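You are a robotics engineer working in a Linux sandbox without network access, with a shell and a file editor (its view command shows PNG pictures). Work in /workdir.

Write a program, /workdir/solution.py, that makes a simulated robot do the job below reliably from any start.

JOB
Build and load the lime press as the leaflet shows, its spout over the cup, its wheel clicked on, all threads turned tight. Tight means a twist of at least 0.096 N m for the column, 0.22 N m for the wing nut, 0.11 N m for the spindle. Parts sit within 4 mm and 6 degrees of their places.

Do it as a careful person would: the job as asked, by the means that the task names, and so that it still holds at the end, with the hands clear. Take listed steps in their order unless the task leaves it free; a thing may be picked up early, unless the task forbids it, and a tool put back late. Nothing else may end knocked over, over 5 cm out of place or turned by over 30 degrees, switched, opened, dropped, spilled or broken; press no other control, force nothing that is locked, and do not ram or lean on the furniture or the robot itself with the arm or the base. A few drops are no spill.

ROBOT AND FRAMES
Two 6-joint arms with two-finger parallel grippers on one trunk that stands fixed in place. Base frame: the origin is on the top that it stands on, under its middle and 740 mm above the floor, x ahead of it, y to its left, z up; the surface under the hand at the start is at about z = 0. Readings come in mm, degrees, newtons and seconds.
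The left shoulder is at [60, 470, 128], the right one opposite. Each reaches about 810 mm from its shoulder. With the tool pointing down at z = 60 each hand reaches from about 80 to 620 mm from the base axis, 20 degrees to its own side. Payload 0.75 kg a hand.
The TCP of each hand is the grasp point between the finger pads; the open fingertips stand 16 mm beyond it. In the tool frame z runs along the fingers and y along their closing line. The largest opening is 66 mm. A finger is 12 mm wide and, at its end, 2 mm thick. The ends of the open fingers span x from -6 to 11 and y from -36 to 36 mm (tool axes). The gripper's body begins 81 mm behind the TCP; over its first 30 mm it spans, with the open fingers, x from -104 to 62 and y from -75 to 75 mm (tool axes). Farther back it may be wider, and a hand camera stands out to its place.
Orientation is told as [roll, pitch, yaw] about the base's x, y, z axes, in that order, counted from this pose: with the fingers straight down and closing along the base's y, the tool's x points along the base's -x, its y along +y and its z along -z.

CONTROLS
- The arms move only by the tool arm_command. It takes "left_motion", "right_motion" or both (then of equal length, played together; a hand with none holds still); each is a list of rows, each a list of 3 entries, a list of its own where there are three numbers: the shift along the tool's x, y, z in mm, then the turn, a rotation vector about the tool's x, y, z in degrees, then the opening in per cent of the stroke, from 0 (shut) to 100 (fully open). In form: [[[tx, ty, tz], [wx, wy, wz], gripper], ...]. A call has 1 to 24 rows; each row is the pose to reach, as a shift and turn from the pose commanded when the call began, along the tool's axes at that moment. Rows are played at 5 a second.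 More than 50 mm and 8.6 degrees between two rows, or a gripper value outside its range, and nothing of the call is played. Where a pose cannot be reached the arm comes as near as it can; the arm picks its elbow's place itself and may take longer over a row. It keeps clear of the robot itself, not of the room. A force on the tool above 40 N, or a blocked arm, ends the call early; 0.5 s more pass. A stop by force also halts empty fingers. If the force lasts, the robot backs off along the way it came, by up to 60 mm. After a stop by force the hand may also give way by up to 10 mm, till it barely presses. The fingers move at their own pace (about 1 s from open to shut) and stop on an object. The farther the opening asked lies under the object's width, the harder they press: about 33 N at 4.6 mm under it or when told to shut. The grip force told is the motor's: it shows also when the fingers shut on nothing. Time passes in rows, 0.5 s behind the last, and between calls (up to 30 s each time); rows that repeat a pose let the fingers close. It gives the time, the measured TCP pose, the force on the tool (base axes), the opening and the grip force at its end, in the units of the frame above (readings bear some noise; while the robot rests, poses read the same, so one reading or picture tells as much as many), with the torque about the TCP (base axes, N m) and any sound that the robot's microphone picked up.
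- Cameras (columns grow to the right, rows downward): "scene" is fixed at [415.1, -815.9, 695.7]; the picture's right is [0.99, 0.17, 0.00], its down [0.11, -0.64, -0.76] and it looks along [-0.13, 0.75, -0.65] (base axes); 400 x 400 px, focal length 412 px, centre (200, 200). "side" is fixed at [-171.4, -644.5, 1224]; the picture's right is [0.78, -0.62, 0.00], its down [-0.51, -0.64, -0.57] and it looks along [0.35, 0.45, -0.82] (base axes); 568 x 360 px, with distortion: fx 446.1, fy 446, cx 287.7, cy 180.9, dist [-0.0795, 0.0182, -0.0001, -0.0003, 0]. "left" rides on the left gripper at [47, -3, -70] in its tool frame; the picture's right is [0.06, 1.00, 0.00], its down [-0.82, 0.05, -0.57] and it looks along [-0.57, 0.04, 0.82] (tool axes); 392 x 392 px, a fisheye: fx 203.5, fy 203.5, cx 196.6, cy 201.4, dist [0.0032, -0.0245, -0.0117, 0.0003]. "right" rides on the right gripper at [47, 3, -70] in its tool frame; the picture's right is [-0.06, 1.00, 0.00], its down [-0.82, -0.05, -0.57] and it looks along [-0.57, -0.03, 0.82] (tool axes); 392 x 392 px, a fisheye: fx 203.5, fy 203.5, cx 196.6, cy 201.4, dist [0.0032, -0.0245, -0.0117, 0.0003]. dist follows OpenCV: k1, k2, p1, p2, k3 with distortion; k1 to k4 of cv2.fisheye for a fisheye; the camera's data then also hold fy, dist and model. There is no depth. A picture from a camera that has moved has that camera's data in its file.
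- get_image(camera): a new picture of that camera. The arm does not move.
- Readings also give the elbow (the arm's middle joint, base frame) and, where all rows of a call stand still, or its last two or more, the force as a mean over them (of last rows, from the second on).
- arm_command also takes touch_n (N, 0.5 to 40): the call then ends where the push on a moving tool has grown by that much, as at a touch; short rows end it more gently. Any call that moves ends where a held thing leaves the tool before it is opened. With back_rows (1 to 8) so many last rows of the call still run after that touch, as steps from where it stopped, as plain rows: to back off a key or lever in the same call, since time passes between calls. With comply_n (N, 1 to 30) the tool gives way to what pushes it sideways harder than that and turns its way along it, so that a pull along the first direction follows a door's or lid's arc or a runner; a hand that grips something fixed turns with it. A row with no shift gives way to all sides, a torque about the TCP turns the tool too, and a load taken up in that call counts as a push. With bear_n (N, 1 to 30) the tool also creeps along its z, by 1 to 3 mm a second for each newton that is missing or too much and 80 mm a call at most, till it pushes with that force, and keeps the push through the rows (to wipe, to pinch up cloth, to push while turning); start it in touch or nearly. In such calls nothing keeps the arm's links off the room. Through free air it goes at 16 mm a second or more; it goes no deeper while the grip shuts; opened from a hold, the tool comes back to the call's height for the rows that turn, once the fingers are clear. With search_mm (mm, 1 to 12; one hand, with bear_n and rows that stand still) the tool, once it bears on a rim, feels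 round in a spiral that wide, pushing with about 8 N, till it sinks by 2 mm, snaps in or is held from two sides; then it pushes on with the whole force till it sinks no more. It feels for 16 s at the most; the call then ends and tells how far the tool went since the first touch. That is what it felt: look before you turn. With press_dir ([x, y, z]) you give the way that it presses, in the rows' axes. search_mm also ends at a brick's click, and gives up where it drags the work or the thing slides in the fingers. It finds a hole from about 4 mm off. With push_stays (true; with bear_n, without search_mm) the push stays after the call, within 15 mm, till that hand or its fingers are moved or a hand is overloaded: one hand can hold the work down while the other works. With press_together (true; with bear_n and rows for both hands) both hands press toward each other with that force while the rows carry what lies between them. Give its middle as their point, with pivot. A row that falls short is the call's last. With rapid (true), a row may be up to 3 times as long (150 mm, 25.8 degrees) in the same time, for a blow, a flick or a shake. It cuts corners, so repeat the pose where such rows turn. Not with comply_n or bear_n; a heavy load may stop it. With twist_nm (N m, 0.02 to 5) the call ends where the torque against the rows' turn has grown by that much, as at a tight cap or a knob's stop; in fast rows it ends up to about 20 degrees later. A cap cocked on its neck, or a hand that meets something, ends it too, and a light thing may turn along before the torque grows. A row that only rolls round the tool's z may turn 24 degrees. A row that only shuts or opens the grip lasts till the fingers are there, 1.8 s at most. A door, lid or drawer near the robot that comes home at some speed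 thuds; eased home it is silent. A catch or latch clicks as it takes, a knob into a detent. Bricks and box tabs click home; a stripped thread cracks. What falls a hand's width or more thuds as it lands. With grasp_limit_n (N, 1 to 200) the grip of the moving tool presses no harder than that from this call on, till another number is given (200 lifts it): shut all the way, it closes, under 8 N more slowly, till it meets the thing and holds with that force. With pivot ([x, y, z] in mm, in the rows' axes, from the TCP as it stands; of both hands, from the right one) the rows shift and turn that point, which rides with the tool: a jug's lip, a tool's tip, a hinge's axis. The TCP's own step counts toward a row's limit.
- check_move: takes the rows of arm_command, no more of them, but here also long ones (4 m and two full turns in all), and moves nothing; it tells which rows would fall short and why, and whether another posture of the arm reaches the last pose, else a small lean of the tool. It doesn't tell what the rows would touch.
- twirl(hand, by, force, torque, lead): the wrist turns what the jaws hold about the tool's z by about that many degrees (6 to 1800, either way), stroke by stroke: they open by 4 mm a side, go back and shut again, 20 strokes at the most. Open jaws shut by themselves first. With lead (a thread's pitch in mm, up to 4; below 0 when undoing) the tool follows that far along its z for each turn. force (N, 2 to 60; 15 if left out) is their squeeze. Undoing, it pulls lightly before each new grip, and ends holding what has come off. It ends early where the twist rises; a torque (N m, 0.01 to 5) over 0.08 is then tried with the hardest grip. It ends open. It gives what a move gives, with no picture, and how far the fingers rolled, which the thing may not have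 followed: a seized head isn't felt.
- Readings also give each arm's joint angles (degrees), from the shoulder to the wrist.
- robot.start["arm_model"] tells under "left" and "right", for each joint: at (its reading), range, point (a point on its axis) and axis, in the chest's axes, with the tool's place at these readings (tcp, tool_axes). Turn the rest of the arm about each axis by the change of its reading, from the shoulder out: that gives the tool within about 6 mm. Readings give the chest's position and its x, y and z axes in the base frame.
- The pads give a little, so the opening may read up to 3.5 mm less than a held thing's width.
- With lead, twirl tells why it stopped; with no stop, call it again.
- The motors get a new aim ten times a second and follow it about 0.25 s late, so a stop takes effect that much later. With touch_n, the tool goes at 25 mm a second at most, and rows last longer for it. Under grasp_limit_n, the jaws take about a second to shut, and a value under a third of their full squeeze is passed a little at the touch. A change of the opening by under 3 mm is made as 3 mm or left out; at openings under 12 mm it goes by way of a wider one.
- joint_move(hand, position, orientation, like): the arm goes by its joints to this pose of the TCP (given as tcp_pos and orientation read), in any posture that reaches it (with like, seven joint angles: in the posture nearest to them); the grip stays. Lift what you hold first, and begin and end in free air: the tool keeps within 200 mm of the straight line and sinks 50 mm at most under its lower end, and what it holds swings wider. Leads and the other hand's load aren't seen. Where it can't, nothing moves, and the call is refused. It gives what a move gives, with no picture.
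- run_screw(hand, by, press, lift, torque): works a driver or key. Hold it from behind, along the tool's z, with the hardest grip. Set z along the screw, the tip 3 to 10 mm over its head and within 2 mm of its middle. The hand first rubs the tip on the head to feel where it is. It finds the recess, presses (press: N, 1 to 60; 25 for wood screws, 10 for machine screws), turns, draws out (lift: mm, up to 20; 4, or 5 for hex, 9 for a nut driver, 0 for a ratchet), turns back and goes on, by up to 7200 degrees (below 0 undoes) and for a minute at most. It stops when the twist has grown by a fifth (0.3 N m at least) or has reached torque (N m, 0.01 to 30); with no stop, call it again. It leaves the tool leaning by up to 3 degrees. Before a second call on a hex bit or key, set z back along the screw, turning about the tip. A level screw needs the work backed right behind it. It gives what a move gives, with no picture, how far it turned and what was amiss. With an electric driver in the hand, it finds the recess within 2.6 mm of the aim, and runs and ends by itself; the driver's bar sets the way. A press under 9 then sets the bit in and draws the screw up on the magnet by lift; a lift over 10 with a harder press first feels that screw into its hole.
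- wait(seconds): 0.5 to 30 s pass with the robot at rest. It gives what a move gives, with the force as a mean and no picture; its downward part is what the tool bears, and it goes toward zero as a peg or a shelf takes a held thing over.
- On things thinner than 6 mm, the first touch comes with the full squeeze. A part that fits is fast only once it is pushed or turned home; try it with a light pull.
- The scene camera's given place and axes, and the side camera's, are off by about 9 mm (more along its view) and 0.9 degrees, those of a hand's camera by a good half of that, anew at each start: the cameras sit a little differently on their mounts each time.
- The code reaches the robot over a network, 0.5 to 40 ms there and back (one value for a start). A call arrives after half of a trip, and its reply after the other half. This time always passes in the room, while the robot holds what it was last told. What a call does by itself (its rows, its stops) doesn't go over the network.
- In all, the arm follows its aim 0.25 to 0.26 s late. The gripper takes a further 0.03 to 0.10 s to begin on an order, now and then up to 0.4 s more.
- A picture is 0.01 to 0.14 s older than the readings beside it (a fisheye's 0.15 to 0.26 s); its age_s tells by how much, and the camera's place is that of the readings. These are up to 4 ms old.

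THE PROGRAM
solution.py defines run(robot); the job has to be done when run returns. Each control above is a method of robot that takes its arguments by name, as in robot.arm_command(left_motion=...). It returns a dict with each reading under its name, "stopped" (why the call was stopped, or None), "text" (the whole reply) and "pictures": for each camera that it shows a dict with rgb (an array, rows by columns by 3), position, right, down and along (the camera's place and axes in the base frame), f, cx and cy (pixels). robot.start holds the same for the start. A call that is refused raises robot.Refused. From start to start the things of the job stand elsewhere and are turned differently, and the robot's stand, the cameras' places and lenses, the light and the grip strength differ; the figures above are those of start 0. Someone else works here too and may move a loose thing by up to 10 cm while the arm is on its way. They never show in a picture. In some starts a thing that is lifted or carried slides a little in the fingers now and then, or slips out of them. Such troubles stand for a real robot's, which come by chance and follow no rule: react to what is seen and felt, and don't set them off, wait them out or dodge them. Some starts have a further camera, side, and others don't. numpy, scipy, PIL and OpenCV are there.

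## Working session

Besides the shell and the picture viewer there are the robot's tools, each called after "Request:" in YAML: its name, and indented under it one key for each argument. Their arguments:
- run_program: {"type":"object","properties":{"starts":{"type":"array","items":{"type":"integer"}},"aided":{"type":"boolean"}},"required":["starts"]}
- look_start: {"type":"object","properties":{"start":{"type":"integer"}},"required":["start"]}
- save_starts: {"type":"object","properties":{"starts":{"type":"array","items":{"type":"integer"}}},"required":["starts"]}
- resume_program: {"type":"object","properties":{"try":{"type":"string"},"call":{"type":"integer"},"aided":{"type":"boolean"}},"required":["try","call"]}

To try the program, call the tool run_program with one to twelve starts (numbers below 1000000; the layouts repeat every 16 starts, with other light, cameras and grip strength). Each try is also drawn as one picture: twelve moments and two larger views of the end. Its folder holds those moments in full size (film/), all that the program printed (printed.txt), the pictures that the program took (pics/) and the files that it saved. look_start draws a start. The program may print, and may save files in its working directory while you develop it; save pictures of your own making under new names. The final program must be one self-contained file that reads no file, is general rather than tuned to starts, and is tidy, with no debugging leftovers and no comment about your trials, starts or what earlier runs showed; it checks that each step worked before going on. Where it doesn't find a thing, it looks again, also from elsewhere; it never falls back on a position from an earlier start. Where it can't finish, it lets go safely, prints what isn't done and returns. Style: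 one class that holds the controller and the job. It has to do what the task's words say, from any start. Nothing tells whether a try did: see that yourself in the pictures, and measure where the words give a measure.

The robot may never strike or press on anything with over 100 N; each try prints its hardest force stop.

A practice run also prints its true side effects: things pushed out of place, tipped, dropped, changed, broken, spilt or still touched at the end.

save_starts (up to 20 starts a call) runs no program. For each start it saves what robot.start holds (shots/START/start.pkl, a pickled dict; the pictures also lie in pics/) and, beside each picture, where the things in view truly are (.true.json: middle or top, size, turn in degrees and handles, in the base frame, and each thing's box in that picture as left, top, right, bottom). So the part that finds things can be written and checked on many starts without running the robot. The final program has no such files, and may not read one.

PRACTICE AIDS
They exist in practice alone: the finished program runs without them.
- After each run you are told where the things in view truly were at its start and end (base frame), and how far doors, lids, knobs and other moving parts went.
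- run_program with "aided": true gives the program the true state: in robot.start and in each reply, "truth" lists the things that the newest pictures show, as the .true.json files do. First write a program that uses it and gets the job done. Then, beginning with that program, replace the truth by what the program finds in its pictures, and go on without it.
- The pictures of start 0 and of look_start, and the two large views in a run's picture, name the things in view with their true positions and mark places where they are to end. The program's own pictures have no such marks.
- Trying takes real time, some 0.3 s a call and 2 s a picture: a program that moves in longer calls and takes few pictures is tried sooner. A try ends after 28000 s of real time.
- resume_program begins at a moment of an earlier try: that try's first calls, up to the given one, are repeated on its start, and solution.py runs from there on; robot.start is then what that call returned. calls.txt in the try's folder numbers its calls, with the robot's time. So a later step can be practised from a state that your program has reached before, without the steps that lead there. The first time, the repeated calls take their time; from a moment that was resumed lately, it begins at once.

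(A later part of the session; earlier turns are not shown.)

```bash
cd /workdir && cat src/p_hand.py
```

```text
    # ------------------------------------------------------------ taking and carrying

    def room_at(self, arm, goal, obstacles, carried):
        """The room round the hand at a pose, or less than none where the arm cannot take that pose."""
        if reach_to_spare(arm.shoulder, goal) < 2:
            return -1.0
        return self.clearance(arm, joints_for(arm.shoulder, goal), obstacles, carried)

    def look_at(self, arm, part, earlier=(), farther=0):
        """Takes a close view of a part, from a direction unlike those of the earlier views; a third one from above."""
        target, above = place(part.frame, part.shape.middle), len(earlier) > 1
        marks = place(part.frame, surface_points(part.shape.solids)[::3])
        azimuth, now = heading(target - arm.shoulder), self.joints(arm)
        obstacles, others, fingers = self.obstacles(), self.obstacles([part]), self.carried_points(arm)
        options = []
        for roll, lean, distance in itertools.product(range(-90, 91, 15), (-15, 0, 15, 30, 45), (0, 35, 80, 150)):
            goal = self.viewpoint(target, azimuth + roll, lean, 135 + part.shape.height / 2 + farther + distance)
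            eye = place(goal, arm.mount[:3, 3])
            alike = sum(max(0.0, 50 - angle(eye - target, view.camera[:3, 3] - target)) for view in earlier)
            effort = 0.1 * np.abs(joints_for(arm.shoulder, goal) - now).max()
            slant = 3 * angle(eye - target, Z) if above else 0.3 * abs(lean - 15)
            options.append((0.3 * distance + slant + 0.05 * abs(roll) + alike + effort, eye, goal))
        ranked = []
        for cost, eye, goal in sorted(options, key=lambda option: option[0]):
            if len(ranked) > 2 and cost > ranked[2][0]:
                break
            if self.room_at(arm, goal, obstacles, fingers) > 18:
                ranked.append((cost + 100 * (1 - clear_sight(marks, eye, others).mean()), goal))
                ranked.sort(key=lambda option: option[0])
        for _, goal in ranked[:3]:
            with contextlib.suppress(Trouble):
                self.travel(arm, goal)
                return self.look(arm)
        raise Trouble(f"the {arm.name} hand gets no view of the {part.kind}")

    def close_views(self, part, arm=None, farther=0):
        """Views of the place where a part is thought to be; none if the hand cannot get there."""
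        arm, views = arm or self.nearest_arm(part.frame[:3, 3]), []
        with contextlib.suppress(Trouble):
            for _ in range(3 if part.kind == "pan" and not farther else 2):
                views.append(self.look_at(arm, part, views, farther))
        return views

    def leads(self, part):
        """Places at which a part may be, from ever wider looks."""
        if part.frame is not None:
            last = place(part.frame, part.shape.middle)
            yield from [part.frame] if part.hints is None else part.hints
            part.frame, part.fallen = pose([*last[:2], 5]), True
            yield from self.spot(part, self.close_views(part, farther=120))[:3]
        for shift in (0, 32, -30, 10):
            part.frame = None
            yield from self.spot(part, self.look_round(shift))[:4]
            part.fallen = True

    def locate(self, part, arm=None):
        """Measures a loose part in two close views; where it is not there, looks for it nearby, then all over."""
        part.misses = []
        for part.frame in self.leads(part):
            for _ in range(2):
                views = self.close_views(part, arm)
                if views and self.measure(part, views):
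                    part.misses, part.hints = [], None
                    return views
                part.misses.append(place(part.frame, part.shape.middle))
                arm = None
                if not self.glimpse(part, views):
                    break
        part.frame = None
        raise Missing(f"the {part.kind} is not to be found")

    def glimpse(self, part, views):
        """Tells whether views that were meant for one place show the part at another, and notes that one."""
        for part.frame in self.spot(part, views)[:2]:
            if self.measure(part, views):
                return True
        return False

    def nearest_arm(self, point):
        return min(self.arms.values(), key=lambda arm: norm(arm.shoulder - point))

    def measure(self, part, views):
        """Takes the pose of a part from close views, if they show it near where it is thought to be."""
        form, hiding, middle = part.shape, self.obstacles([part]), place(part.frame, part.shape.middle)
        floor, leaning = self.floor_under(middle), part.kind == "column" and part.frame[2, 2] < 0.98
        result = Data(support=-1.0) if leaning else rest_near(form, part.frame, views, self.floors(), hiding)
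        if form.tips and (part.fallen or part.kind == "nut") and middle[2] < floor + 45:
            result = max(result, rest_anyhow(form, np.r_[middle[:2], floor], views, self.floors(), hiding), key=evidence)
        if leaning or (form.lies and not form.period and part.fallen and result.support < 0.45):
            result = max(result, rest_freely(form, middle, views, hiding), key=lambda each: each.support)
        colour = colour_match(form, result.frame, views)
        DEBUG and print("  measure", part.kind, place(result.frame, part.shape.middle), result.frame[:3, 2].round(2).tolist(), "support %.2f colour %.2f" % (result.support, colour))
        twins = [other.frame for other in self.parts if other.kind == part.kind and other is not part and other.frame is not None]
        at_home = part.site is not None and norm((result.frame - self.goal(part))[:3, 3]) < 10 + part.site.release
        needed = dict(basket=0, nut=0.5).get(part.kind, 0.3) * (0.3 if at_home else 1)
        poor = result.count < 40 * (form.height > 30) or result.support < (0.35 if form.gleams else 0.4 if form.faint else 0.42) or colour < needed
        if poor or any(norm(place(twin - result.frame, form.middle)) < 9 for twin in twins):
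            return False
        part.frame = result.frame
        self.refit_boards(views)
        return True

    def refit_boards(self, views):
        """Takes the places of the boards from close views that show enough of them."""
        for board in self.boards.values():
            if norm((board.frame - views[0].camera)[:2, 3]) < 260:
                result = fit_part(board.shape, board.frame, views, (3, 3, 0.02, 0.01, 0.01, 1), (10, 6, 3, 2), hiding=self.placed())
                DEBUG and result.count > 150 and result.support > 0.45 and norm((result.frame - board.frame)[:2, 3]) > 4 and print("  board %.2f" % result.support, difference(result.frame, board.frame)[[0, 1, 5]])
                if result.count > 150 and result.support > 0.45:
                    board.frame = result.frame

    def strain(self, arm, tool, widths, uprights, slack=0.0):
        """What speaks against a pose of the hand: little room, little reach or a twisted wrist."""
        spare = reach_to_spare(arm.shoulder, tool)
        if spare + slack < 2:
            return np.inf
        q = joints_for(arm.shoulder, tool)
        fingers = distance_to(uprights, place(tool, np.vstack([finger_points(width) for width in widths])))
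        hand = self.clearance(arm, q, uprights + self.floors(), np.zeros((0, 3))) if fingers + slack > 0.8 else -np.inf
        if hand + slack < 5:
            return np.inf
        return (3 * max(0.0, 6 - fingers) + max(0.0, 20 - hand) + 0.5 * max(0.0, 20 - spare) + 0.04 * abs(q[5])
                + 0.06 * abs(q[3]))

    def floors(self):
        """The table, the boards and the base's plate."""
        return [(np.eye(4), [TABLE])] + [(frame, solids[:1]) for frame, solids in self.furniture()]

    def uprights(self, without):
        """All that stands on the floors, but for one part."""
        return [(frame, solids[1:]) for frame, solids in self.furniture()] + self.placed([without])

    def floor_under(self, point):
        """The height of the floor at a point."""
        return max(height for height in (0, 10, PLATE_TOP) if distance_to(self.floors(), np.array([[*point[:2], height - 1]])) < 0)

    def off_floor(self, tool, grip, floors):
        """The tool pose drawn back just so far that the fingertips clear the floor, or None if that is too far."""
        tips = np.vstack([finger_points(width) for width in (grip.opening, grip.width)])
        for back in np.arange(0, max(2.5, 0.7 * grip.depth), 0.8):
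            drawn = tool @ pose(-Z * back)
            if distance_to(floors, place(drawn, tips)) > 0.6:
                return drawn, back
        return None, np.inf

    def plan(self, part, goal=None, arms=None):
        """The best hand and grip to take a part from where it lies to a goal, or else to its site; None if there is none."""
        goals, lift = [goal], 24
        if goal is None:
            goals = [moved(self.goal(part), Z * part.site.release) @ spin for spin in self.turns_of(part)]
            lift = part.site.entry + 12 - part.site.release
        uprights, ends = self.uprights(part), {}

        def onward(arm, grip):
            key = (arm.name, (grip.lean, grip.width, grip.point[2]) if len(goals) > 2 else id(grip))
            if key not in ends:
                ends[key] = min(self.end_strain(arm, goal @ grip.tool, grip, lift, uprights) for goal in goals)
            return ends[key]

        return self.best_grip(part, onward, arms)

    def best_grip(self, part, onward, arms=None):
        """The best hand and grip to take a part up with, given what speaks against each of them afterwards."""
        uprights, plans = self.uprights(part), []
        lowest = place(part.frame, surface_points(part.shape.solids))[:, 2].min()
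        sunk = np.clip(lowest - self.floor_under(place(part.frame, part.shape.middle)), -5, 0)
        floors = [(moved(frame, Z * sunk), solids) for frame, solids in self.floors()]
        ledges = [(frame, solids) for frame, solids in floors if solids[0].high[2] + sunk > lowest + 5]
        for arm in arms or self.arms.values():
            for grip in GRIPS[part.kind]:
                tool = part.frame @ grip.tool
                slope = 0.58 if grip.side else 0.2 if abs(grip.lean) > 45 else 0.42
                if tool[2, 2] > -0.55 or abs(tool[2, 1]) > slope or reach_to_spare(arm.shoulder, tool) < 2:
                    continue
                tool, back = self.off_floor(tool, grip, floors)
                if tool is None or min(reach_to_spare(arm.shoulder, each) for each in self.way_out(tool, grip)) < 0:
                    continue
                cost = self.strain(arm, tool, (grip.opening, grip.width), uprights) + grip.cost + 4 * back * (not grip.low)
                if cost < np.inf:
                    cost += 250 * max(0.0, abs(tool[2, 1]) - 0.08) * (abs(grip.lean) > 45) + onward(arm, grip)
                    cost += 15 * sum(arm is other and norm(difference(tool, failed)[3:]) < 20 for other, failed in part.failures)
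                    cost += 3 * max(0.0, 4 - distance_to(ledges, place(tool, finger_points(grip.opening))))
                    plans.append(Data(arm=arm, grip=grip, tool=tool, hold=inverse(tool) @ part.frame, cost=cost,
                                      touch=grip.low and back > 0))
        for plan in sorted((plan for plan in plans if plan.cost < np.inf), key=lambda plan: plan.cost)[:30]:
            if all(self.allowed(plan.arm, tool) for tool in (plan.tool, *self.way_out(plan.tool, plan.grip))):
                return plan
        return None

    def way_out(self, tool, grip):
        """The poses in front of a grip and above it."""
        return tool @ pose(-Z * (22 + PAD[2] - place(inverse(grip.tool), grip.point)[2])), moved(tool, Z * 14)

    def end_strain(self, arm, tool, grip, lift, uprights, slack=0.0):
        """What speaks against setting a load down in this pose of the hand, coming from lift above it."""
        spare = min(reach_to_spare(arm.shoulder, each) for each in (moved(tool, Z * lift), tool @ pose(-Z * 20)))
        if spare + slack < 1 or abs(tool[2, 1]) > 0.45 or tool[2, 2] > 0.05 + 0.03 * slack:
            return np.inf
        return self.strain(arm, moved(tool, Z * 2), [grip.width + 4], uprights, slack) + 5 * max(0.0, 1 - spare) + 0.4 * max(0.0, 20 - spare)

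    def settle(self, arm, goal, tolerance=0.8, pace=4.0):
        """Brings the tool to a pose and corrects what the joints' friction leaves over."""
        for _ in range(4):
            self.slide(arm, goal, pace)
            error = difference(self.tool(arm), goal)
            if (norm(error[:2]) < tolerance and abs(error[2]) < 1.8 * tolerance) or self.pressed(arm):
                break

    def pick(self, part):
        """Takes up a part in such a way that it can be set in its place; lays it anew first if that helps."""
        relaid = False
        for _ in range(5):
            views = self.locate(part)
            if self.stand_up(part, views):
                continue
            plan = self.plan(part)
            cost = plan.cost if plan else np.inf
            if cost > 45 and not (relaid and plan) and self.lay_anew(part, views, cost - 12):
                relaid = True
            elif plan:
                return self.lift(self.grasp(part, plan, views))
            elif not self.nudge(part, views[0].arm):
                break
        raise Trouble(f"no hand can take the {part.kind} to its place")

    def grasp(self, part, plan, views):
        """Closes in on a part, takes a last look and grips it; gives the arm."""
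        arm, grip, planned = plan.arm, plan.grip, part.frame
        DEBUG and print("  plan", part.kind, plan.arm.name, "lean", plan.grip.lean, "w", plan.grip.width, "cost %.0f" % plan.cost)
        if arm is not views[0].arm:
            views = self.locate(part, arm)
            shift = place(part.frame - planned, part.shape.middle)
            if norm(shift) > 15 or angle(part.frame[:3, 2], planned[:3, 2]) > 8:
                raise Trouble(f"the {part.kind} has been moved")
            if not part.shape.period or norm(difference(part.frame, planned)[3:]) > 10:
                part.frame = moved(planned, shift)
        self.travel(arm, self.way_out(part.frame @ inverse(plan.hold), grip)[0])
        views, hiding = views + [self.look(arm)], self.obstacles([part])
        result = fit_part(part.shape, part.frame, views, (2, 2, 2, 1, 1, 2), (4, 2.5, 2), hiding=hiding)
        last = fit_part(part.shape, result.frame, views[-1:], (1, 1, 1, 0.5, 0.5, 1), (2.5, 2), hiding=hiding)
        DEBUG and print("  last look %.2f %.2f" % (result.support, last.support), difference(result.frame, part.frame), difference(last.frame, result.frame))
        if last.support < (0.15 if part.shape.gleams else 0.25):
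            part.failures.append((arm, plan.tool))
            raise Trouble(f"the {part.kind} is not where it was seen")
        part.frame = last.frame
        goal = part.frame @ inverse(plan.hold)
        arm.opening = grip.opening
        for short in (norm(self.tool(arm)[:3, 3] - goal[:3, 3]) - 16, 5):
            self.slide(arm, goal @ pose(-Z * short), 8, touch_n=18)
            if self.pressed(arm) and norm(self.tool(arm)[:3, 3] - goal[:3, 3]) > 9:
                part.failures += [(arm, plan.tool)] * 2
                raise Trouble(f"something is in the way to the {part.kind}")
        self.settle(arm, goal, 1.0)
        if plan.touch:
            self.slide(arm, moved(goal, -Z * 3), 3)
        before = self.tool(arm)
        if (before - goal)[2, 3] < 4:
            self.grip(arm, 0, grasp_limit_n=grip.squeeze)
        DEBUG and print("  grasp", difference(before, goal), "w", self.width(arm), "f", self.reply[arm.name + "_grip_force"], self.reply[arm.name + "_ft_force"])
        if not -4 < self.width(arm) - grip.width < 3:
            self.let_go(arm, grip.opening)
            part.failures.append((arm, plan.tool))
            raise Trouble(f"the {part.kind} is not in the fingers")
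        found = inverse(before) @ part.frame
        arm.load, arm.grip, part.seat, part.source = part, grip, None, part.frame
        arm.hold = swung(plan.hold, place(plan.hold, grip.point), Y * difference(found, plan.hold)[4])
        arm.hold = moved(arm.hold, place(found - arm.hold, grip.point) * [1, 0, 1])
        return arm

    def lift(self, arm):
        """Raises the load clear of what lies round it."""
        tool, points, obstacles = self.tool(arm), self.carried_points(arm), self.obstacles([arm.load])
        rise = next((rise for rise in range(14, 80, 6) if distance_to(obstacles, place(tool, points) + Z * rise) > 4), 14)
        self.slide(arm, moved(tool, Z * rise), 10)
        return arm

    def let_go(self, arm, opening, back=25):
        """Opens the fingers and draws them back."""
        if arm.load:
            arm.load.frame = self.tool(arm) @ arm.hold
        arm.load = arm.hold = None
        self.grip(arm, opening, grasp_limit_n=200)
        self.slide(arm, self.tool(arm) @ pose(-Z * back), 12)

    def put_down(self, arm, frame, on_edge=False):
        """Sets the load down where it can rest, or on an edge from which it tips over."""
        self.travel(arm, self.hold_at(arm, frame, 24), pace=36)
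        self.slide(arm, self.hold_at(arm, frame, 6), 6)
        self.settle(arm, self.hold_at(arm, frame, 0.5), 1.2)
        if on_edge:
            self.slide(arm, self.hold_at(arm, frame, -4), 2, contact=True)
        DEBUG and print("  put", difference(self.tool(arm) @ arm.hold, frame), self.reply[arm.name + "_ft_force"], self.width(arm))
        self.let_go(arm, min(arm.grip.opening, arm.grip.width + (8 if arm.grip.side else 10)))
        if abs(self.tool(arm)[2, 1]) > 0.3:
            self.slide(arm, moved(self.tool(arm), Z * 30), 12)
        self.grip(arm, OPEN)

    def open_places(self, part, arm):
        """Points on the table or a board with room all round, those handiest for the arm first."""
        obstacles, places = self.uprights(part) + [(self.base(), BASE.solids)], []
        reach = max(norm(corner - part.shape.middle) for body in part.shape.solids for corner in body.corners)
        for azimuth, radius in itertools.product(range(-15, 70, 5), range(250, 440, 20)):
            point = self.facing(arm, azimuth, radius, 10)[:3, 3]
            levels = {self.floor_under(each) for each in circle(min(reach, 50) + 12, 0, point[:2], 12)}
            room = distance_to(obstacles, circle(reach, 15, point[:2], 16))
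            if len(levels) == 1 and room > 10 and abs(point[1]) < 500 and self.is_free(point + Z * 8, part):
                places.append((room - 0.1 * abs(radius - 340), np.r_[point[:2], levels.pop()]))
        return [point for _, point in sorted(places, key=lambda entry: -entry[0])]

    def lay_anew(self, part, views, limit):
        """Moves a part to a place from which it is easier to take on, if both moves cost no more than the limit."""
        source, arm, options = part.frame, views[0].arm, []
        if part.shape.tips and source[2, 2] < 0.6:
            return False
        for point, swing in itertools.product(self.open_places(part, arm)[:12:4], (0, 45, -45, 90, -90, 180)):
            part.frame = laid(part.shape, source, point, heading(point - arm.shoulder) + swing)
            onward = self.plan(part)
            options.append((onward.cost if onward else np.inf, part.frame))
        part.frame, plans = source, []
        for cost, goal in sorted(options, key=lambda option: option[0])[:10]:
            plan = cost <= limit and self.plan(part, goal)
            if plan and plan.cost <= limit:
                plans.append((min(cost, 150) + plan.cost, plan, goal))
        if plans:
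            _, plan, goal = min(plans, key=lambda entry: entry[0])
            self.put_down(self.lift(self.grasp(part, plan, views)), goal)
        return bool(plans)

    def nudge(self, part, arm):
        """Pushes a part that no grip can get at across its floor with the shut fingers, to where it has more room."""
        body, middle = [(part.frame, part.shape.solids)], place(part.frame, part.shape.middle)
        floor, points, fingers = self.floor_under(middle), place(part.frame, surface_points(part.shape.solids)), finger_points(0)
        obstacles = self.uprights(part) + [(frame, solids) for frame, solids in self.floors() if solids[0].high[2] > floor + 5]
        now, options = distance_to(obstacles, points), []
        for yaw in range(0, 360, 15):
            way = turn(Z * yaw) @ X
            rooms = [distance_to(obstacles, points + way * gone) for gone in (6, 16, 30)]
            if min(rooms) < min(now - 2.5, 1.0):
                continue
            source, part.frame = part.frame, moved(part.frame, way * 30)
            then, part.frame = self.best_grip(part, lambda *_: 0), source
            for spin, lean in itertools.product((0, 90, 180, 270), (0, 20, -20)):
                axes = tool_axes(yaw + spin, lean)
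                start = pose([*middle[:2], floor + 4] - axes @ PAD, axes)
                while distance_to(body, place(start, fingers)) < 4:
                    start = moved(start, -2 * way)
                cost = sum(self.strain(arm, moved(start, shift), [0], obstacles) for shift in (Z * 35, 0, way * 18, way * 36))
                cost += 40 * (self.floor_under(middle + way * 40) != floor) - 3 * min(rooms[-1], 20) + (then.cost if then else 150)
                cost += 30 * sum(norm(difference(start, failed)) < 20 for _, failed in part.failures)
                options.append((cost, start, way))
        for cost, start, way in sorted(options, key=lambda option: option[0])[:5]:
            if cost < np.inf and self.allowed(arm, start):
                DEBUG and print("  nudge", way, start[:3, 3], "cost %.0f" % cost)
                part.failures.append((arm, start))
                self.grip(arm, 0, grasp_limit_n=200)
                self.travel(arm, moved(start, Z * 35))
                self.slide(arm, moved(start, Z * 4), 6, touch_n=14)
                self.settle(arm, start, 1.5)
                self.slide(arm, moved(start, way * 36), 4, touch_n=14)
                self.slide(arm, moved(self.tool(arm), Z * 35 - way * 6), 10)
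                self.grip(arm, OPEN)
                part.frame, part.fallen = moved(part.frame, way * 27), True
                return True
        return False

    def stand_up(self, part, views):
        """Takes a toppled part and sets it on its edge, so that it tips upright or, from its head, onto its side."""
        form, uprights, ends = part.shape, self.uprights(part), {}
        if not form.tips or part.frame[2, 2] > 0.6:
            return False
        rest = 90 * (part.frame[2, 2] < -0.8)
        places = {arm.name: self.open_places(part, arm)[:50] for arm in self.arms.values()}

        def releases(arm, grip):
            for point, swing, share in itertools.product(places[arm.name], (0, 35, -35), (1, 0.92, 0.84, 0.76, 0.6, 0.3)):
                yaw = heading(point - arm.shoulder) + swing
                axes = turn(Z * yaw) @ turn(Y * (rest + share * form.tips)) @ turn(-Z * heading(grip.tool[:3, 2]))
                tool = pose(point - Z * min((body.corners @ axes[2]).min() for body in form.solids), axes) @ grip.tool
                if reach_to_spare(arm.shoulder, moved(tool, Z * 24)) > 2 and reach_to_spare(arm.shoulder, tool @ pose(-Z * 25)) > 2:
                    yield self.strain(arm, tool, [grip.width + 8], uprights) + 40 * share ** 4, tool

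        def release(arm, grip):
            key = arm.name, *np.round(grip.tool[2], 2)
            if key not in ends:
                options = sorted(releases(arm, grip), key=lambda option: option[0])[:8] if angle(grip.tool[:3, 2], -Z) > rest + 50 else []
                ends[key] = next((option for option in options if self.allowed(arm, option[1])), (np.inf, None))
            return ends[key]

        plan = self.best_grip(part, lambda arm, grip: release(arm, grip)[0])
        if plan:
            goal = release(plan.arm, plan.grip)[1] @ inverse(plan.grip.tool)
            DEBUG and print("  stand up at", goal[:3, 3], "tilt %.0f" % angle(goal[:3, 2], Z), "tool", release(plan.arm, plan.grip)[1][2, :3] * 10)
            self.put_down(self.lift(self.grasp(part, plan, views)), goal, on_edge=True)
            back = swung(goal, goal[:3, 3], unit(np.cross(goal[:3, 2], Z)) * (angle(goal[:3, 2], Z) - rest))
            part.frame, part.fallen = moved(back, -Z * (place(back, surface_points(form.solids))[:, 2].min() - self.floor_under(goal[:3, 3]))), True
        return bool(plan)

    def check_hold(self, arm, view):
        """Sees how the load lies in the fingers."""
        part, tool = arm.load, self.tool(arm)
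        axes = np.kron(np.eye(2), tool[:3, :3])
        lever = np.eye(6)
        lever[:3, 3:] = np.cross(np.eye(3), arm.hold[:3, :3] @ (part.shape.middle - arm.grip.point)).T * np.pi / 180
        doubt = axes @ lever @ np.diag([1.5, 0.5, 2] + ([2, 4, 2] if part.kind == "nut" else [0.7, 2, 0.7])) ** 2 @ lever.T @ axes.T
        doubt[5, 5] += 2.5 ** 2 * (part.shape.period == 360)
        result = fit_part(part.shape, tool @ arm.hold, [view], doubt, (8, 5, 3, 2))
        if result.support < 0.45:
            slips = itertools.product(range(-9, 10, 3), range(-9, 13, 3), range(-15, 16, 5))
            guesses = [tool @ moved(swung(arm.hold, place(arm.hold, arm.grip.point), Y * pitch), [x, 0, z]) for x, z, pitch in slips]
            fits = [fit_part(part.shape, guess, [view], doubt, (5, 3, 2)) for guess in best_shifts(part.shape, guesses, [view], (0, 0, 0))]
            result = max([result] + fits, key=lambda each: each.support + 0.06 * (each is result))
        DEBUG and print("  hold %.2f" % result.support, result.count, difference(inverse(tool) @ result.frame, arm.hold))
        if result.support > 0.4:
            arm.hold = inverse(tool) @ result.frame
```

```bash
cd /workdir && cat src/q_set.py src/r_turn.py src/s_job.py
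```

```text
    # ------------------------------------------------------------ looking at the press

    def in_view(self, without=()):
        """The parts as they may hide others from a camera, those in the hands included."""
        for arm in self.arms.values():
            if arm.load:
                arm.load.frame = self.tool(arm) @ arm.hold
        return self.placed(without)

    def sight_base(self, view):
        """Takes up where the base stands now; tells whether that is near where it was, or None if it is hidden."""
        self.doubt[24:, 24:] += np.diag([0.8, 0.8, 0.3]) ** 2
        DEBUG and setattr(self, "was", self.base())
        seen = self.learn_from_base(view, (8, 5, 3, 2.5), self.in_view())
        view.arm.local = view.local
        DEBUG and (seen is False or norm(difference(self.base(), self.was)) > 1) and print("  base", seen, difference(self.base(), self.was)[[0, 1, 5]])
        return seen

    def sight_crossbar(self, views):
        """Takes up where the views show the top of the press; tells whether they do."""
        bar = next(part for part in self.parts if part.kind == "crossbar")
        fitted = [part for part in self.parts if part.seat is not None and part.site.high and part.kind in TOP_RIMS]
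        form = crossbar_with([(part.kind, (inverse(bar.seat) @ part.seat)[:3, 3]) for part in fitted])
        hiding = self.in_view([bar, *fitted, *(part for part in self.parts if part.kind == "column")])
        expected = self.base() @ bar.seat
        fits = [fit_part(form, guess, views, (1.5, 1.5, 0.8, 0.2, 0.2, 1), (3, 2.5, 2), hiding=hiding)
                for guess in best_shifts(form, [expected], views, (7.5, 7.5, 0), hiding)]
        best = max(fits, key=lambda result: result.support - 0.015 * norm((result.frame - expected)[:3, 3]))
        DEBUG and (best.support < 0.42 or norm((best.frame - expected)[:2, 3]) > 2.5) and print("  bar %.2f" % best.support, best.count, difference(best.frame, expected)[[0, 1, 2, 5]])
        if best.support < 0.33:
            return False
        self.drift = best.frame @ inverse(expected)
        self.follow_base()
        return True

    def sight_site(self, arm, site):
        """Takes a look at a site; tells whether the base, and whether the top of the press, may be trusted."""
        view = self.look(arm)
        seen = self.sight_base(view)
        if arm.load:
            self.check_hold(arm, view)
        return seen is not False, not site.high or self.sight_crossbar([view])

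    def face(self, arm, site, pose_of):
        """Takes the hand to a pose over a site and makes sure that the site is where it is thought to be."""
        self.travel(arm, pose_of(), pace=36)
        if not all(self.sight_site(arm, site)):
            self.find_base_again(arm)
            self.travel(arm, pose_of(), pace=36)
            if not self.sight_site(arm, site)[1]:
                raise Trouble("the crossbar is not where it should be")

    # ------------------------------------------------------------ setting parts in their places

    def offset(self, part):
        """How far a seated part lies off the middle of its site, in the base's axes."""
        return np.zeros(3) if part is None or part.seat is None else (part.seat - part.site.at)[:3, 3] * [1, 1, 0]

    def goal(self, part):
        """Where a part is to rest: halfway between its site and the middle of the part that it lies in."""
        return self.press() @ moved(part.site.at, self.offset(part.site.on) / 2)

    def seat(self, part, frame):
        part.frame, part.seat, part.fallen = frame, inverse(self.press()) @ frame, False

    def turns_of(self, part):
        period = 15 if part.kind == "nut" else part.shape.period or 15
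        return [pose(rotation=turn(Z * yaw)) for yaw in range(0, 360, period)]

    def height(self, arm, goal):
        """How far the load is above a goal."""
        return place(self.tool(arm) @ arm.hold, arm.grip.point * [1, 1, 0])[2] - goal[2, 3]

    def hold_at(self, arm, goal, height, shift=np.zeros(3)):
        return moved(goal, shift + Z * height) @ inverse(arm.hold)

    def hover(self, arm):
        """Brings the load over its site and takes a look at both; gives its goal, turned as the hand likes it."""
        part, site = arm.load, arm.load.site
        for _ in range(3):
            uprights, before, spins = self.uprights(part), arm.hold, self.turns_of(part)
            strains = [self.end_strain(arm, self.hold_at(arm, self.goal(part) @ spin, site.release), arm.grip,
                                       site.entry + 12 - site.release, uprights, slack=4) for spin in spins]
            if min(strains) == np.inf:
                raise Trouble(f"the {part.kind} lies badly in the fingers")
            spin = spins[np.argmin(strains)]
            self.face(arm, site, lambda: self.hold_at(arm, self.goal(part) @ spin, site.entry + 12))
            if norm(difference(arm.hold, before)[3:]) < 6:
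                break
        return self.goal(part) @ spin

    def press_to(self, arm, goal, height):
        """Lowers the load towards a height; gives the height that it gets to."""
        start = self.height(arm, goal)
        heights = list(np.linspace(start, height, int(abs(start - height) / 3) + 2)[1:]) + [height]
        self.run_joints(arm, [joints_for(arm.shoulder, self.hold_at(arm, goal, h)) for h in heights], contact=True)
        return self.height(arm, goal)

    def poke(self, arm, goal):
        """Lowers the load onto its seat from just above; gives the height at which it comes to rest."""
        site = arm.load.site
        self.slide(arm, self.hold_at(arm, goal, site.entry + 7), 5)
        self.settle(arm, self.hold_at(arm, goal, site.entry + 3), max(0.6, site.step / 2.5))
        error = (self.tool(arm) @ arm.hold)[:3, 3] - goal[:3, 3]
        if norm(error[:2]) > 5:
            raise Trouble(f"the {arm.load.kind} cannot be brought over its place")
        reached = self.press_to(arm, goal, max(site.entry - 6.5, -2.5))
        if site.entry - SURELY_IN < reached < site.entry + 3 and (self.reply[arm.name + "_ft_force"][2] < 6 or site.push > 9):
            reached = self.press_to(arm, goal, max(site.entry - site.push, -site.push / 2))
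        DEBUG and print("  poke", (goal - self.goal(arm.load))[:3, 3], "at", error, "reached %.1f" % (reached - site.entry), self.reply[arm.name + "_ft_force"])
        return reached

    def feed(self, arm, goal):
        """Pokes the load at its seat until it sinks past the entry; gives the goal as it has been felt.

        Where it does not go in at once, the height of the rim tells how far off the camera has been along its line
        of sight, and the load is tried in widening rings round the place that follows from that.
        """
        site, tool = arm.load.site, self.tool(arm)
        sight = unit(goal[:3, 3] + Z * site.entry - place(tool, arm.mount[:3, 3]))
        rim = self.poke(arm, goal) if site.sink > 3 else -np.inf
        if -np.inf < rim < site.entry - SURELY_IN:
            return goal
        if rim < site.entry - 2:
            rim = self.poke(arm, moved(goal, unit(tool[:3, 1] * [1, 1, 0]) * (4.5 if site.sink > 3 else 6)))
        error = np.clip(rim - site.entry, -4, 6)
        goal = moved(goal, Z * error + (error - 0.4) * np.array([*sight[:2], 0]) * sight[2] / max(sight[2] ** 2, 0.5))
        rings = [ring * site.step * turn(Z * (at + 30 * ring)) @ X for ring in (1, 2) for at in range(0, 360, 60 // ring)]
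        for shift in [np.zeros(3)] + rings[:18 if arm.load.attempt else 6]:
            if self.poke(arm, moved(goal, shift)) < site.entry - site.sink:
                return moved(goal, shift)
        self.slide(arm, self.hold_at(arm, goal, site.entry + 12), 5)
        raise Trouble(f"the {arm.load.kind} does not go into its place")

    def lower(self, arm, goal):
        """Lowers the load from over its seat and lets go of it."""
        part, site = arm.load, arm.load.site
        if site.release >= site.entry:
            self.settle(arm, self.hold_at(arm, goal, site.entry + 3))
            self.settle(arm, self.hold_at(arm, goal, site.release))
        else:
            felt = self.feed(arm, goal)
            if self.height(arm, felt) > site.release + 1 and site.sink > 3:
                self.press_to(arm, felt, site.release)
            if part.kind == "column" and felt is not goal:
                self.check_hold(arm, self.look(arm))
                if norm((self.tool(arm) @ arm.hold - felt)[:2, 3]) > 7:
                    raise Trouble("the column has slid off its stud")
        self.let_go(arm, min(arm.grip.opening, arm.grip.width + (4.5 if part.kind == "lime" else 9)))
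        self.seat(part, moved(goal, Z * site.release * (part.kind in THREADS)))
        self.grip(arm, OPEN)

    def set_in(self, part):
        """Takes up a part, unless a hand holds it already, and sets it on its site."""
        arm = self.holder(part) or self.pick(part)
        self.lower(arm, self.hover(arm))

    def holder(self, part):
        return next((arm for arm in self.arms.values() if arm.load is part), None)

    def two_views(self, part):
        arm = self.busy or self.nearest_arm(part.frame[:3, 3])
        views = [self.look(arm)] if self.busy else []
        while len(views) < 2:
            views.append(self.look_at(arm, part, views))
        return views

    def inspect(self, part, views):
        """Tells whether the views show a part on its seat; if they do not, it counts as loose again."""
        form, site = part.shape, part.site
        for view in views:
            self.sight_base(view)
        views = [self.aligned(view) for view in views]
        if site.high:
            self.sight_crossbar(views)
        goal, hiding = self.goal(part), self.in_view([part])
        rise = np.clip(part.frame[2, 3] - goal[2, 3], 0, site.release) * (part.kind in THREADS)
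        guess = pose(goal[:3, 3] + Z * rise, turn(Z * heading(part.frame[:3, 0])))
        seated = refit(form, spun(form, guess), views, (site.slack[0] + 2, site.slack[0] + 2, 1), 0.4, hiding)
        if form.period == 360:
            seated = aim_spout(form, seated.frame, views, hiding)
        loose = refit(form, [pose(guess[:3, 3], seated.frame[:3, :3])], views, (7.5, 7.5, 12), 4, hiding)
        found = loose if 0.85 * loose.support > seated.support else seated
        offset = (inverse(self.press()) @ found.frame - site.at)[:3, 3] * [1, 1, 0]
        above, yaw = (found.frame - guess)[2, 3], heading(found.frame[:3, 0]) - heading(goal[:3, 0])
        errors = [max(norm(offset), norm(offset - self.offset(site.on))), above, -above, angle(found.frame[:3, 2], Z),
                  abs(wrap(yaw)) * (form.period == 360)]
        DEBUG and print("  inspect", part.kind, "%.2f %.2f" % (seated.support, loose.support), offset[:2], np.array(errors))
        if found.support < 0.25 or (errors > site.slack * (1 + 0.18 * part.attempt)).any():
            part.frame, part.seat, part.fallen = found.frame, None, True
            return False
        offset *= min(1.0, site.play / (norm(offset) + 1e-6))
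        self.seat(part, self.press() @ moved(site.at, offset + Z * rise) @ pose(rotation=turn(Z * yaw * (part.kind != "crossbar"))))
        return True

    def turns_up(self, part):
        """Tells whether a part that has given trouble rests on its seat after all."""
        if not part.fallen or self.holder(part):
            return False
        self.find_base_again(self.busy or self.nearest_arm(self.goal(part)[:3, 3]))
        views = self.locate(part)
        return norm((part.frame - self.goal(part))[:2, 3]) < 12 and self.inspect(part, views)

    def stack(self, part):
        """Sets a part in its place and sees that it sits there."""
        if not self.turns_up(part):
            if part.seat is None:
                self.set_in(part)
            if not self.inspect(part, self.two_views(part)):
                raise Trouble(f"the {part.kind} does not sit in its place")

    def load(self, lime):
        """Lets a slice down into the basket and sees that it lies in the middle."""
        basket = lime.site.on
        if basket.seat is None:
            self.stack(basket)
        self.stack(lime)
        for _ in range(2 * (lime.attempt < 3)):
            if max(norm(self.offset(lime)), norm(self.offset(lime) - self.offset(basket))) > 2.7:
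                self.centre(lime, basket)
                self.stack(basket)
                self.stack(lime)

    def centre(self, lime, basket):
        """Lifts the basket off the disc and pushes a slice to the middle with its wall."""
        plan = self.plan(basket, arms=[self.busy])
        if plan:
            arm = self.grasp(basket, plan, self.two_views(basket))
            goal, lift = pose(self.goal(basket)[:3, 3], turn(Z * heading(basket.frame[:3, 0]))), basket.site.entry + 4
            self.slide(arm, moved(self.tool(arm), Z * lift), 4)
            self.sight_site(arm, basket.site)
            goal[:3, 3] = self.goal(basket)[:3, 3]
            push = unit((goal - lime.frame)[:3, 3] * [1, 1, 0]) * LIME_ROOM
            self.settle(arm, self.hold_at(arm, goal, lift, 0.5 * push), 1.0, 2)
            self.settle(arm, self.hold_at(arm, goal, lift, push), 0.7, 1)
            DEBUG and print("  centre", push, (self.tool(arm) @ arm.hold - goal)[:3, 3])
            self.lower(arm, goal)

    # ------------------------------------------------------------ turning threads

    def over(self, arm, point, depth, roll):
        """The most upright tool pose that has a point between the pads, with the wrist at this roll."""
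        azimuth = heading(point - arm.shoulder)
        for lean in np.arange(0, 40, 0.5):
            axes = tool_axes(azimuth, lean)
            tool = pose(point - axes[:, 2] * (PAD[2] - depth), axes)
            if norm(tool[:3, 3] - HAND_LENGTH * tool[:3, 2] - arm.shoulder) < 599:
                break
        return tool @ pose(rotation=turn(Z * roll))

    def twist(self, arm):
        """The torque that the wrist exerts clockwise."""
        return -float(self.read_pose(arm.name)[:3, 2] @ self.reply[arm.name + "_moment"])

    def wrist(self, arm):
        return self.read_joints(arm)[5]

    def roll(self, arm, by, pace=23.0, **options):
        """Rolls the wrist; gives how far it has gone."""
        start = self.wrist(arm)
        steps = np.linspace(0, by, int(abs(by) / pace) + 2)[1:]
        self.send(arm, [pose(rotation=turn(Z * step)) for step in steps], **options)
        return self.wrist(arm) - start

    def to_go(self, part):
        """How far a threaded part has still to go down."""
        return (part.seat - part.site.at)[2, 3]

    def round_thread(self, arm, part, roll, rise=0.0):
        """The tool pose with the fingers round a threaded part, or that far above."""
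        thread = THREADS[part.kind]
        depth = min(thread.depth, self.to_go(part) + thread.height - 3)
        return self.over(arm, part.frame[:3, 3] + Z * (thread.height + rise), depth, roll) @ pose(-X * thread.shift)

    def stroke(self, arm, part):
        """The wrist's roll at the start of a stroke, and the stroke's length.

        A nut is held between its wings. A leaning hand keeps its pads nearly upright until the thread has taken well.
        """
        if part.kind == "nut":
            return wrap(heading(part.frame[:3, 3] - arm.shoulder) - heading(part.frame[:3, 0]) + 60, 180) - 60, 180.0
        turns = (part.site.release - self.to_go(part)) / THREADS[part.kind].pitch
        lean = angle(self.round_thread(arm, part, 0)[:3, 2], -Z)
        half = np.degrees(np.arcsin(min(1.0, (4 + 7 * turns) / max(lean, 1.0))))
        return -half, 2 * half

    def wrist_friction(self, arm):
        """The torque that it takes to roll the empty hand."""
        self.roll(arm, -20)
        readings = []
        for _ in range(4):
            self.roll(arm, 5)
            readings.append(self.twist(arm))
        return float(np.clip(np.median(readings), 0.02, 0.2))

    def fasten(self, part):
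        """Sets a threaded part on its thread and turns it down until it is tight."""
        if not self.turns_up(part) and part.seat is None:
            self.set_in(part)
        thread, arm = THREADS[part.kind], self.nearest_arm(part.frame[:3, 3])
        start, clear = self.stroke(arm, part)[0], part.shape.height - thread.height + thread.depth + 10
        self.face(arm, part.site, lambda: self.round_thread(arm, part, start, clear))
        self.grip(arm, thread.opening, grasp_limit_n=thread.squeeze)
        friction = self.wrist_friction(arm)
        self.slide(arm, self.round_thread(arm, part, start, clear / 2), 8)
        DEBUG and print("  wind", part.kind, arm.name, "lean %.1f" % angle(self.tool(arm)[:3, 2], -Z), "start %.0f friction %.2f" % (start, friction))
        try:
            self.wind(arm, part, friction)
        finally:
            self.grip(arm, thread.opening, grasp_limit_n=200)
            self.slide(arm, moved(self.tool(arm), Z * clear), 12)
            self.grip(arm, OPEN)

    def wind(self, arm, part, friction):
        """Turns a part down its thread, stroke by stroke, and tightens it at the end."""
        thread, site, overdue = THREADS[part.kind], part.site, 0.0
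        for count in range(32):
            self.regrip(arm, part, thread.squeeze, look=count % 2 == 0)
            if part.kind == "spindle" and self.to_go(part) > site.release - 3:
                self.slide(arm, moved(self.tool(arm), -Z * 5), 3, contact=True)
            near_end = self.to_go(part) < 0.2 * site.release
            length = min(self.stroke(arm, part)[1], 160 - self.wrist(arm))
            gone = self.turn_down(arm, part, length, pace=12.0 if near_end else 23.0, twist_nm=thread.notice)
            overdue += gone * (self.to_go(part) < 0.01)
            DEBUG and print("  stroke %d gone %.0f left %.1f M %.2f w %.1f" % (count, gone, self.to_go(part), self.twist(arm), self.width(arm)), difference(self.tool(arm), self.round_thread(arm, part, self.wrist(arm)))[:3], near_truth(self, part))
            if (self.reply["stopped"] or overdue > 300) and self.tighten(arm, part, friction):
                if self.to_go(part) < 0.2 * site.release or self.tighten(arm, part, friction, anew=True):
                    return self.seat(part, moved(part.frame, -Z * self.to_go(part)))
            if overdue > 1100:
                break
        part.seat, part.fallen = None, True
        raise Trouble(f"the {part.kind} does not get tight")

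    def holds(self, arm, part):
        """Whether the opening tells that the fingers are on the round body of a threaded part."""
        low, high = THREADS[part.kind].held
        return low < self.width(arm) < high

    def regrip(self, arm, part, squeeze, look=False, start=None):
        """Opens the fingers, rolls them back, centres them anew round a threaded part and shuts them on it.

        Round a nut they roll well above the crossbar, and a quarter turn on where they have met its wings.
        """
        thread, winged = THREADS[part.kind], part.kind == "nut"
        for attempt, along in enumerate((0, 0, 0, 2.5, -2.5)):
            roll = self.stroke(arm, part)[0] if start is None else start
            if self.width(arm) < thread.opening - 3:
                self.grip(arm, thread.opening)
            if winged:
                arm.opening = 62
                self.slide(arm, self.round_thread(arm, part, self.wrist(arm), 9), 5)
            if abs(roll - self.wrist(arm)) > 4:
                self.roll(arm, roll - self.wrist(arm))
            if (look or attempt) and not any(self.sight_site(arm, part.site)):
                raise Trouble("the press has been moved")
            arm.opening = thread.opening
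            goal = self.round_thread(arm, part, roll) @ pose(-X * along)
            error = difference(self.tool(arm), goal)
            if norm(error[:2]) > 1.0 or abs(error[2]) > 2.0:
                self.settle(arm, goal)
            self.grip(arm, thread.width - 4.7, grasp_limit_n=squeeze)
            if self.holds(arm, part):
                return
            DEBUG and print("  missed", self.width(arm), difference(self.tool(arm), goal)[:3])
            if winged and self.width(arm) > 24:
                self.seat(part, pose(part.frame[:3, 3], turn(Z * heading(self.tool(arm)[:3, 1]))))
        part.seat, part.fallen = None, True
        raise Trouble(f"the {part.kind} is not on its thread")

    def turn_down(self, arm, part, by, **options):
        """Turns a held part on its thread and notes how far it has come; gives the turn."""
        gone = self.roll(arm, by, **options)
        drop = min(THREADS[part.kind].pitch * gone / 360, self.to_go(part))
        self.seat(part, pose(part.frame[:3, 3] - Z * drop, turn(Z * heading(self.tool(arm)[:3, 0]))))
        return gone

    def tighten(self, arm, part, friction, anew=False):
        """Turns on in small steps with the full squeeze; tells whether the thread holds the wanted torque.

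        The fingers slip on a round part before its thread can come to harm; a nut is turned by its wings.
        """
        winged, tight, torques = part.kind == "nut", THREADS[part.kind].tight, []
        if anew or not winged or self.wrist(arm) > 45 or not self.holds(arm, part):
            self.regrip(arm, part, 200, look=anew, start=None if winged else -25.0)
        self.grip(arm, THREADS[part.kind].width - 8, grasp_limit_n=200)
        while self.holds(arm, part) and self.wrist(arm) < 160 and len(torques) < (28 if winged else 10):
            self.turn_down(arm, part, 4 if winged else 5)
            torques.append(self.twist(arm) - friction)
            if torques[-1] > tight if winged else len(torques) > 4 and np.median(torques[-4:]) > tight:
                DEBUG and print("  tight", np.array(torques).round(2).tolist(), "w", self.width(arm), near_truth(self, part))
                return self.holds(arm, part)
            if len(torques) > 5 and max(torques[-5:]) < 0.07:
                break
        DEBUG and print("  not tight", np.array(torques).round(2).tolist(), "w", self.width(arm), near_truth(self, part))
        return False

    # ------------------------------------------------------------ the wheel

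    def click_on(self, wheel):
        """Sets the wheel on the spindle's peg and presses on it with the fingertips until it clicks."""
        if not self.turns_up(wheel) and wheel.seat is None:
            self.clicked = False
            self.set_in(wheel)

        def top():
            return place(self.goal(wheel), Z * (wheel.shape.height + wheel.site.release))

        arm = self.nearest_arm(top())
        if not self.clicked:
            self.face(arm, wheel.site, lambda: self.over(arm, top() + Z * 22, 0, 0))
            self.grip(arm, 0, grasp_limit_n=200)
            self.settle(arm, self.over(arm, top() + Z * 3, 0, 0), 1.2)
            for force in (8, 14, 20, 25, 30, 30):
                self.send(arm, [np.eye(4)] * 6, bear_n=force, press_dir=(-self.tool(arm)[2, :3]).tolist())
                off = place(self.tool(arm), Z * PAD[2]) - top()
                DEBUG and print("  press", force, off, self.reply[arm.name + "_ft_force"], self.clicked)
                if self.clicked or norm(off[:2]) > 12 or off[2] < -10:
                    break
            self.slide(arm, moved(self.tool(arm), Z * 12), 6)
            self.slide(arm, self.over(arm, top() + Z * 30, 0, 0), 10)
            self.grip(arm, OPEN)
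        if not self.inspect(wheel, self.two_views(wheel)) or not self.clicked:
            raise Trouble("the wheel has not clicked on")

    # ------------------------------------------------------------ the job

    def steps(self):
        """Gives each part its site, and the leaflet's steps in their order, each as what is done and with which part."""
        parts = {kind: [part for part in self.parts if part.kind == kind] for kind in SHAPES}
        (cup,), (pan,), (disc,), (basket,), (plunger,), (bar,), (spindle,), (wheel,) = (parts[kind] for kind in (
            "cup", "pan", "disc", "basket", "plunger", "crossbar", "spindle", "wheel"))
        sides, threaded = (STUD_SPAN, -STUD_SPAN), (8, 6, 6, 12, 0)
        steps = [
            (self.stack, cup, site([RING_AT, 0, PLATE_TOP], 7.3, play=2, slack=(3.8, 3.5, 3.5, 5, 0))),
            (self.stack, pan, site([PRESS_AT, 0, 52], 8, 1.6, yaw=180, play=1.5)),
            (self.stack, disc, site([PRESS_AT, 0, 63.2], 8, 1.3, on=pan, play=4)),
            (self.stack, basket, site([PRESS_AT, 0, 63.2], 8, on=disc, play=6)),
            *((self.load, lime, site([PRESS_AT, 0, 125.2 - drop], drop, release=drop, on=basket, play=9, slack=(10, 14, 7, 25, 0)))
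              for lime, drop in zip(parts["lime"], (54, 42))),
            (self.stack, plunger, site([PRESS_AT, 0, 96.2], 29, release=1, on=basket, play=8)),
            *((self.fasten, column, site([PRESS_AT, side, PLATE_TOP], 16, release=5, slack=threaded))
              for column, side in zip(parts["column"], sides)),
            (self.stack, bar, site([PRESS_AT, 0, 156.5], 28.5, 1.0, yaw=90, slack=(5, 4.5, 4.5, 4, 0))),
            *((self.stack, washer, site([PRESS_AT, side, 168.5], 16.5, 1.3, release=5.5, high=True, slack=(5, 9, 7, 25, 0)))
              for washer, side in zip(parts["washer"], sides)),
            *((self.fasten, nut, site([PRESS_AT, side, 171], 14, 1.5, release=7.5, high=True, slack=threaded))
              for nut, side in zip(parts["nut"], sides)),
            (self.fasten, spindle, site([PRESS_AT, 0, 152], 22.5, 2.0, release=20, sink=1.35, high=True, slack=threaded)),
            (self.click_on, wheel, site([PRESS_AT, 0, 218], 12, 1.3, release=2, push=18, high=True, slack=(5, 7, 7, 8, 0))),
        ]
        for _, part, part.site in steps:
            part.attempt = 0
        return [(self.move_off, part) for part in parts["nut"] + [spindle]] + [step[:2] for step in steps]

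    def move_off(self, part):
        """Lays a small part that lies close to the base farther off, while the press is not yet in the way."""
        def close():
            return distance_to([(self.base(), [PLATE])], place(part.frame, part.shape.middle)[None]) < 59

        if part.attempt < 3 and part.frame is not None and close():
            views = self.locate(part)
            if close() and not self.stand_up(part, views):
                self.lay_anew(part, views, 80)

    def carry_out(self, action, part):
        """Does one step; after trouble it clears the hand and tries again."""
        searches = 0
        for part.attempt in range(7):
            try:
                return action(part)
            except (Trouble, self.robot.Refused) as trouble:
                print(f"{trouble}.")
                with contextlib.suppress(Trouble, self.robot.Refused):
                    self.recover(put_back=part.attempt % 2 or action == self.move_off)
                searches += isinstance(trouble, Missing)
                if searches > 1:
                    break
        raise Trouble(f"the {part.kind} cannot be fitted")

    def recover(self, put_back):
        """Raises the working hand; an empty one is opened, a load may be put back to be taken anew."""
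        arm = self.busy
        if arm is None:
            return
        if not arm.load:
            self.grip(arm, min(OPEN, self.width(arm) + 10), grasp_limit_n=200)
        tool = self.tool(arm)
        ways = [moved(tool, Z * 25), tool @ pose(-Z * 25), moved(tool, Z * 15 + unit(arm.shoulder - tool[:3, 3]) * 15)]
        obstacles, carried = self.obstacles([arm.load]), self.carried_points(arm)
        best = max(ways, key=lambda way: self.room_at(arm, way, obstacles, carried))
        if reach_to_spare(arm.shoulder, best) > 0:
            self.slide(arm, best, 8)
        if not arm.load:
            self.grip(arm, OPEN)
        elif put_back:
            arm.load.failures.append((arm, arm.load.source @ inverse(arm.hold)))
            self.put_down(arm, arm.load.source)

    def withdraw(self):
        """Puts down what is still held and takes the hands away from the press."""
        for _ in range(3):
            with contextlib.suppress(Trouble, self.robot.Refused):
                if self.busy and self.busy.load:
                    self.put_down(self.busy, self.busy.load.source)
                if self.busy:
                    self.park(self.busy)
                return
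            with contextlib.suppress(Trouble, self.robot.Refused):
                self.recover(put_back=False)

    def prepare(self):
        """Finds the base and the parts, and calibrates both hands at the base."""
        self.take_stock(self.calibrate())
        for arm in self.arms.values():
            for roll, lean in ((0, 25), (50, 5), (-50, 5)):
                with contextlib.suppress(Trouble):
                    self.view_base(arm, roll, lean, 170, 120)
        self.started = True

    def build(self):
        steps = None
        try:
            self.prepare()
            steps = self.steps()
            while steps:
                self.carry_out(*steps[0])
                steps.pop(0)
            print("The press is built and loaded.")
        except (Trouble, self.robot.Refused) as trouble:
            print(f"Stopped: {trouble}. Not fitted:", ", ".join(part.kind for action, part in steps if action != self.move_off) if steps else "all parts")
        finally:
            self.withdraw()
```

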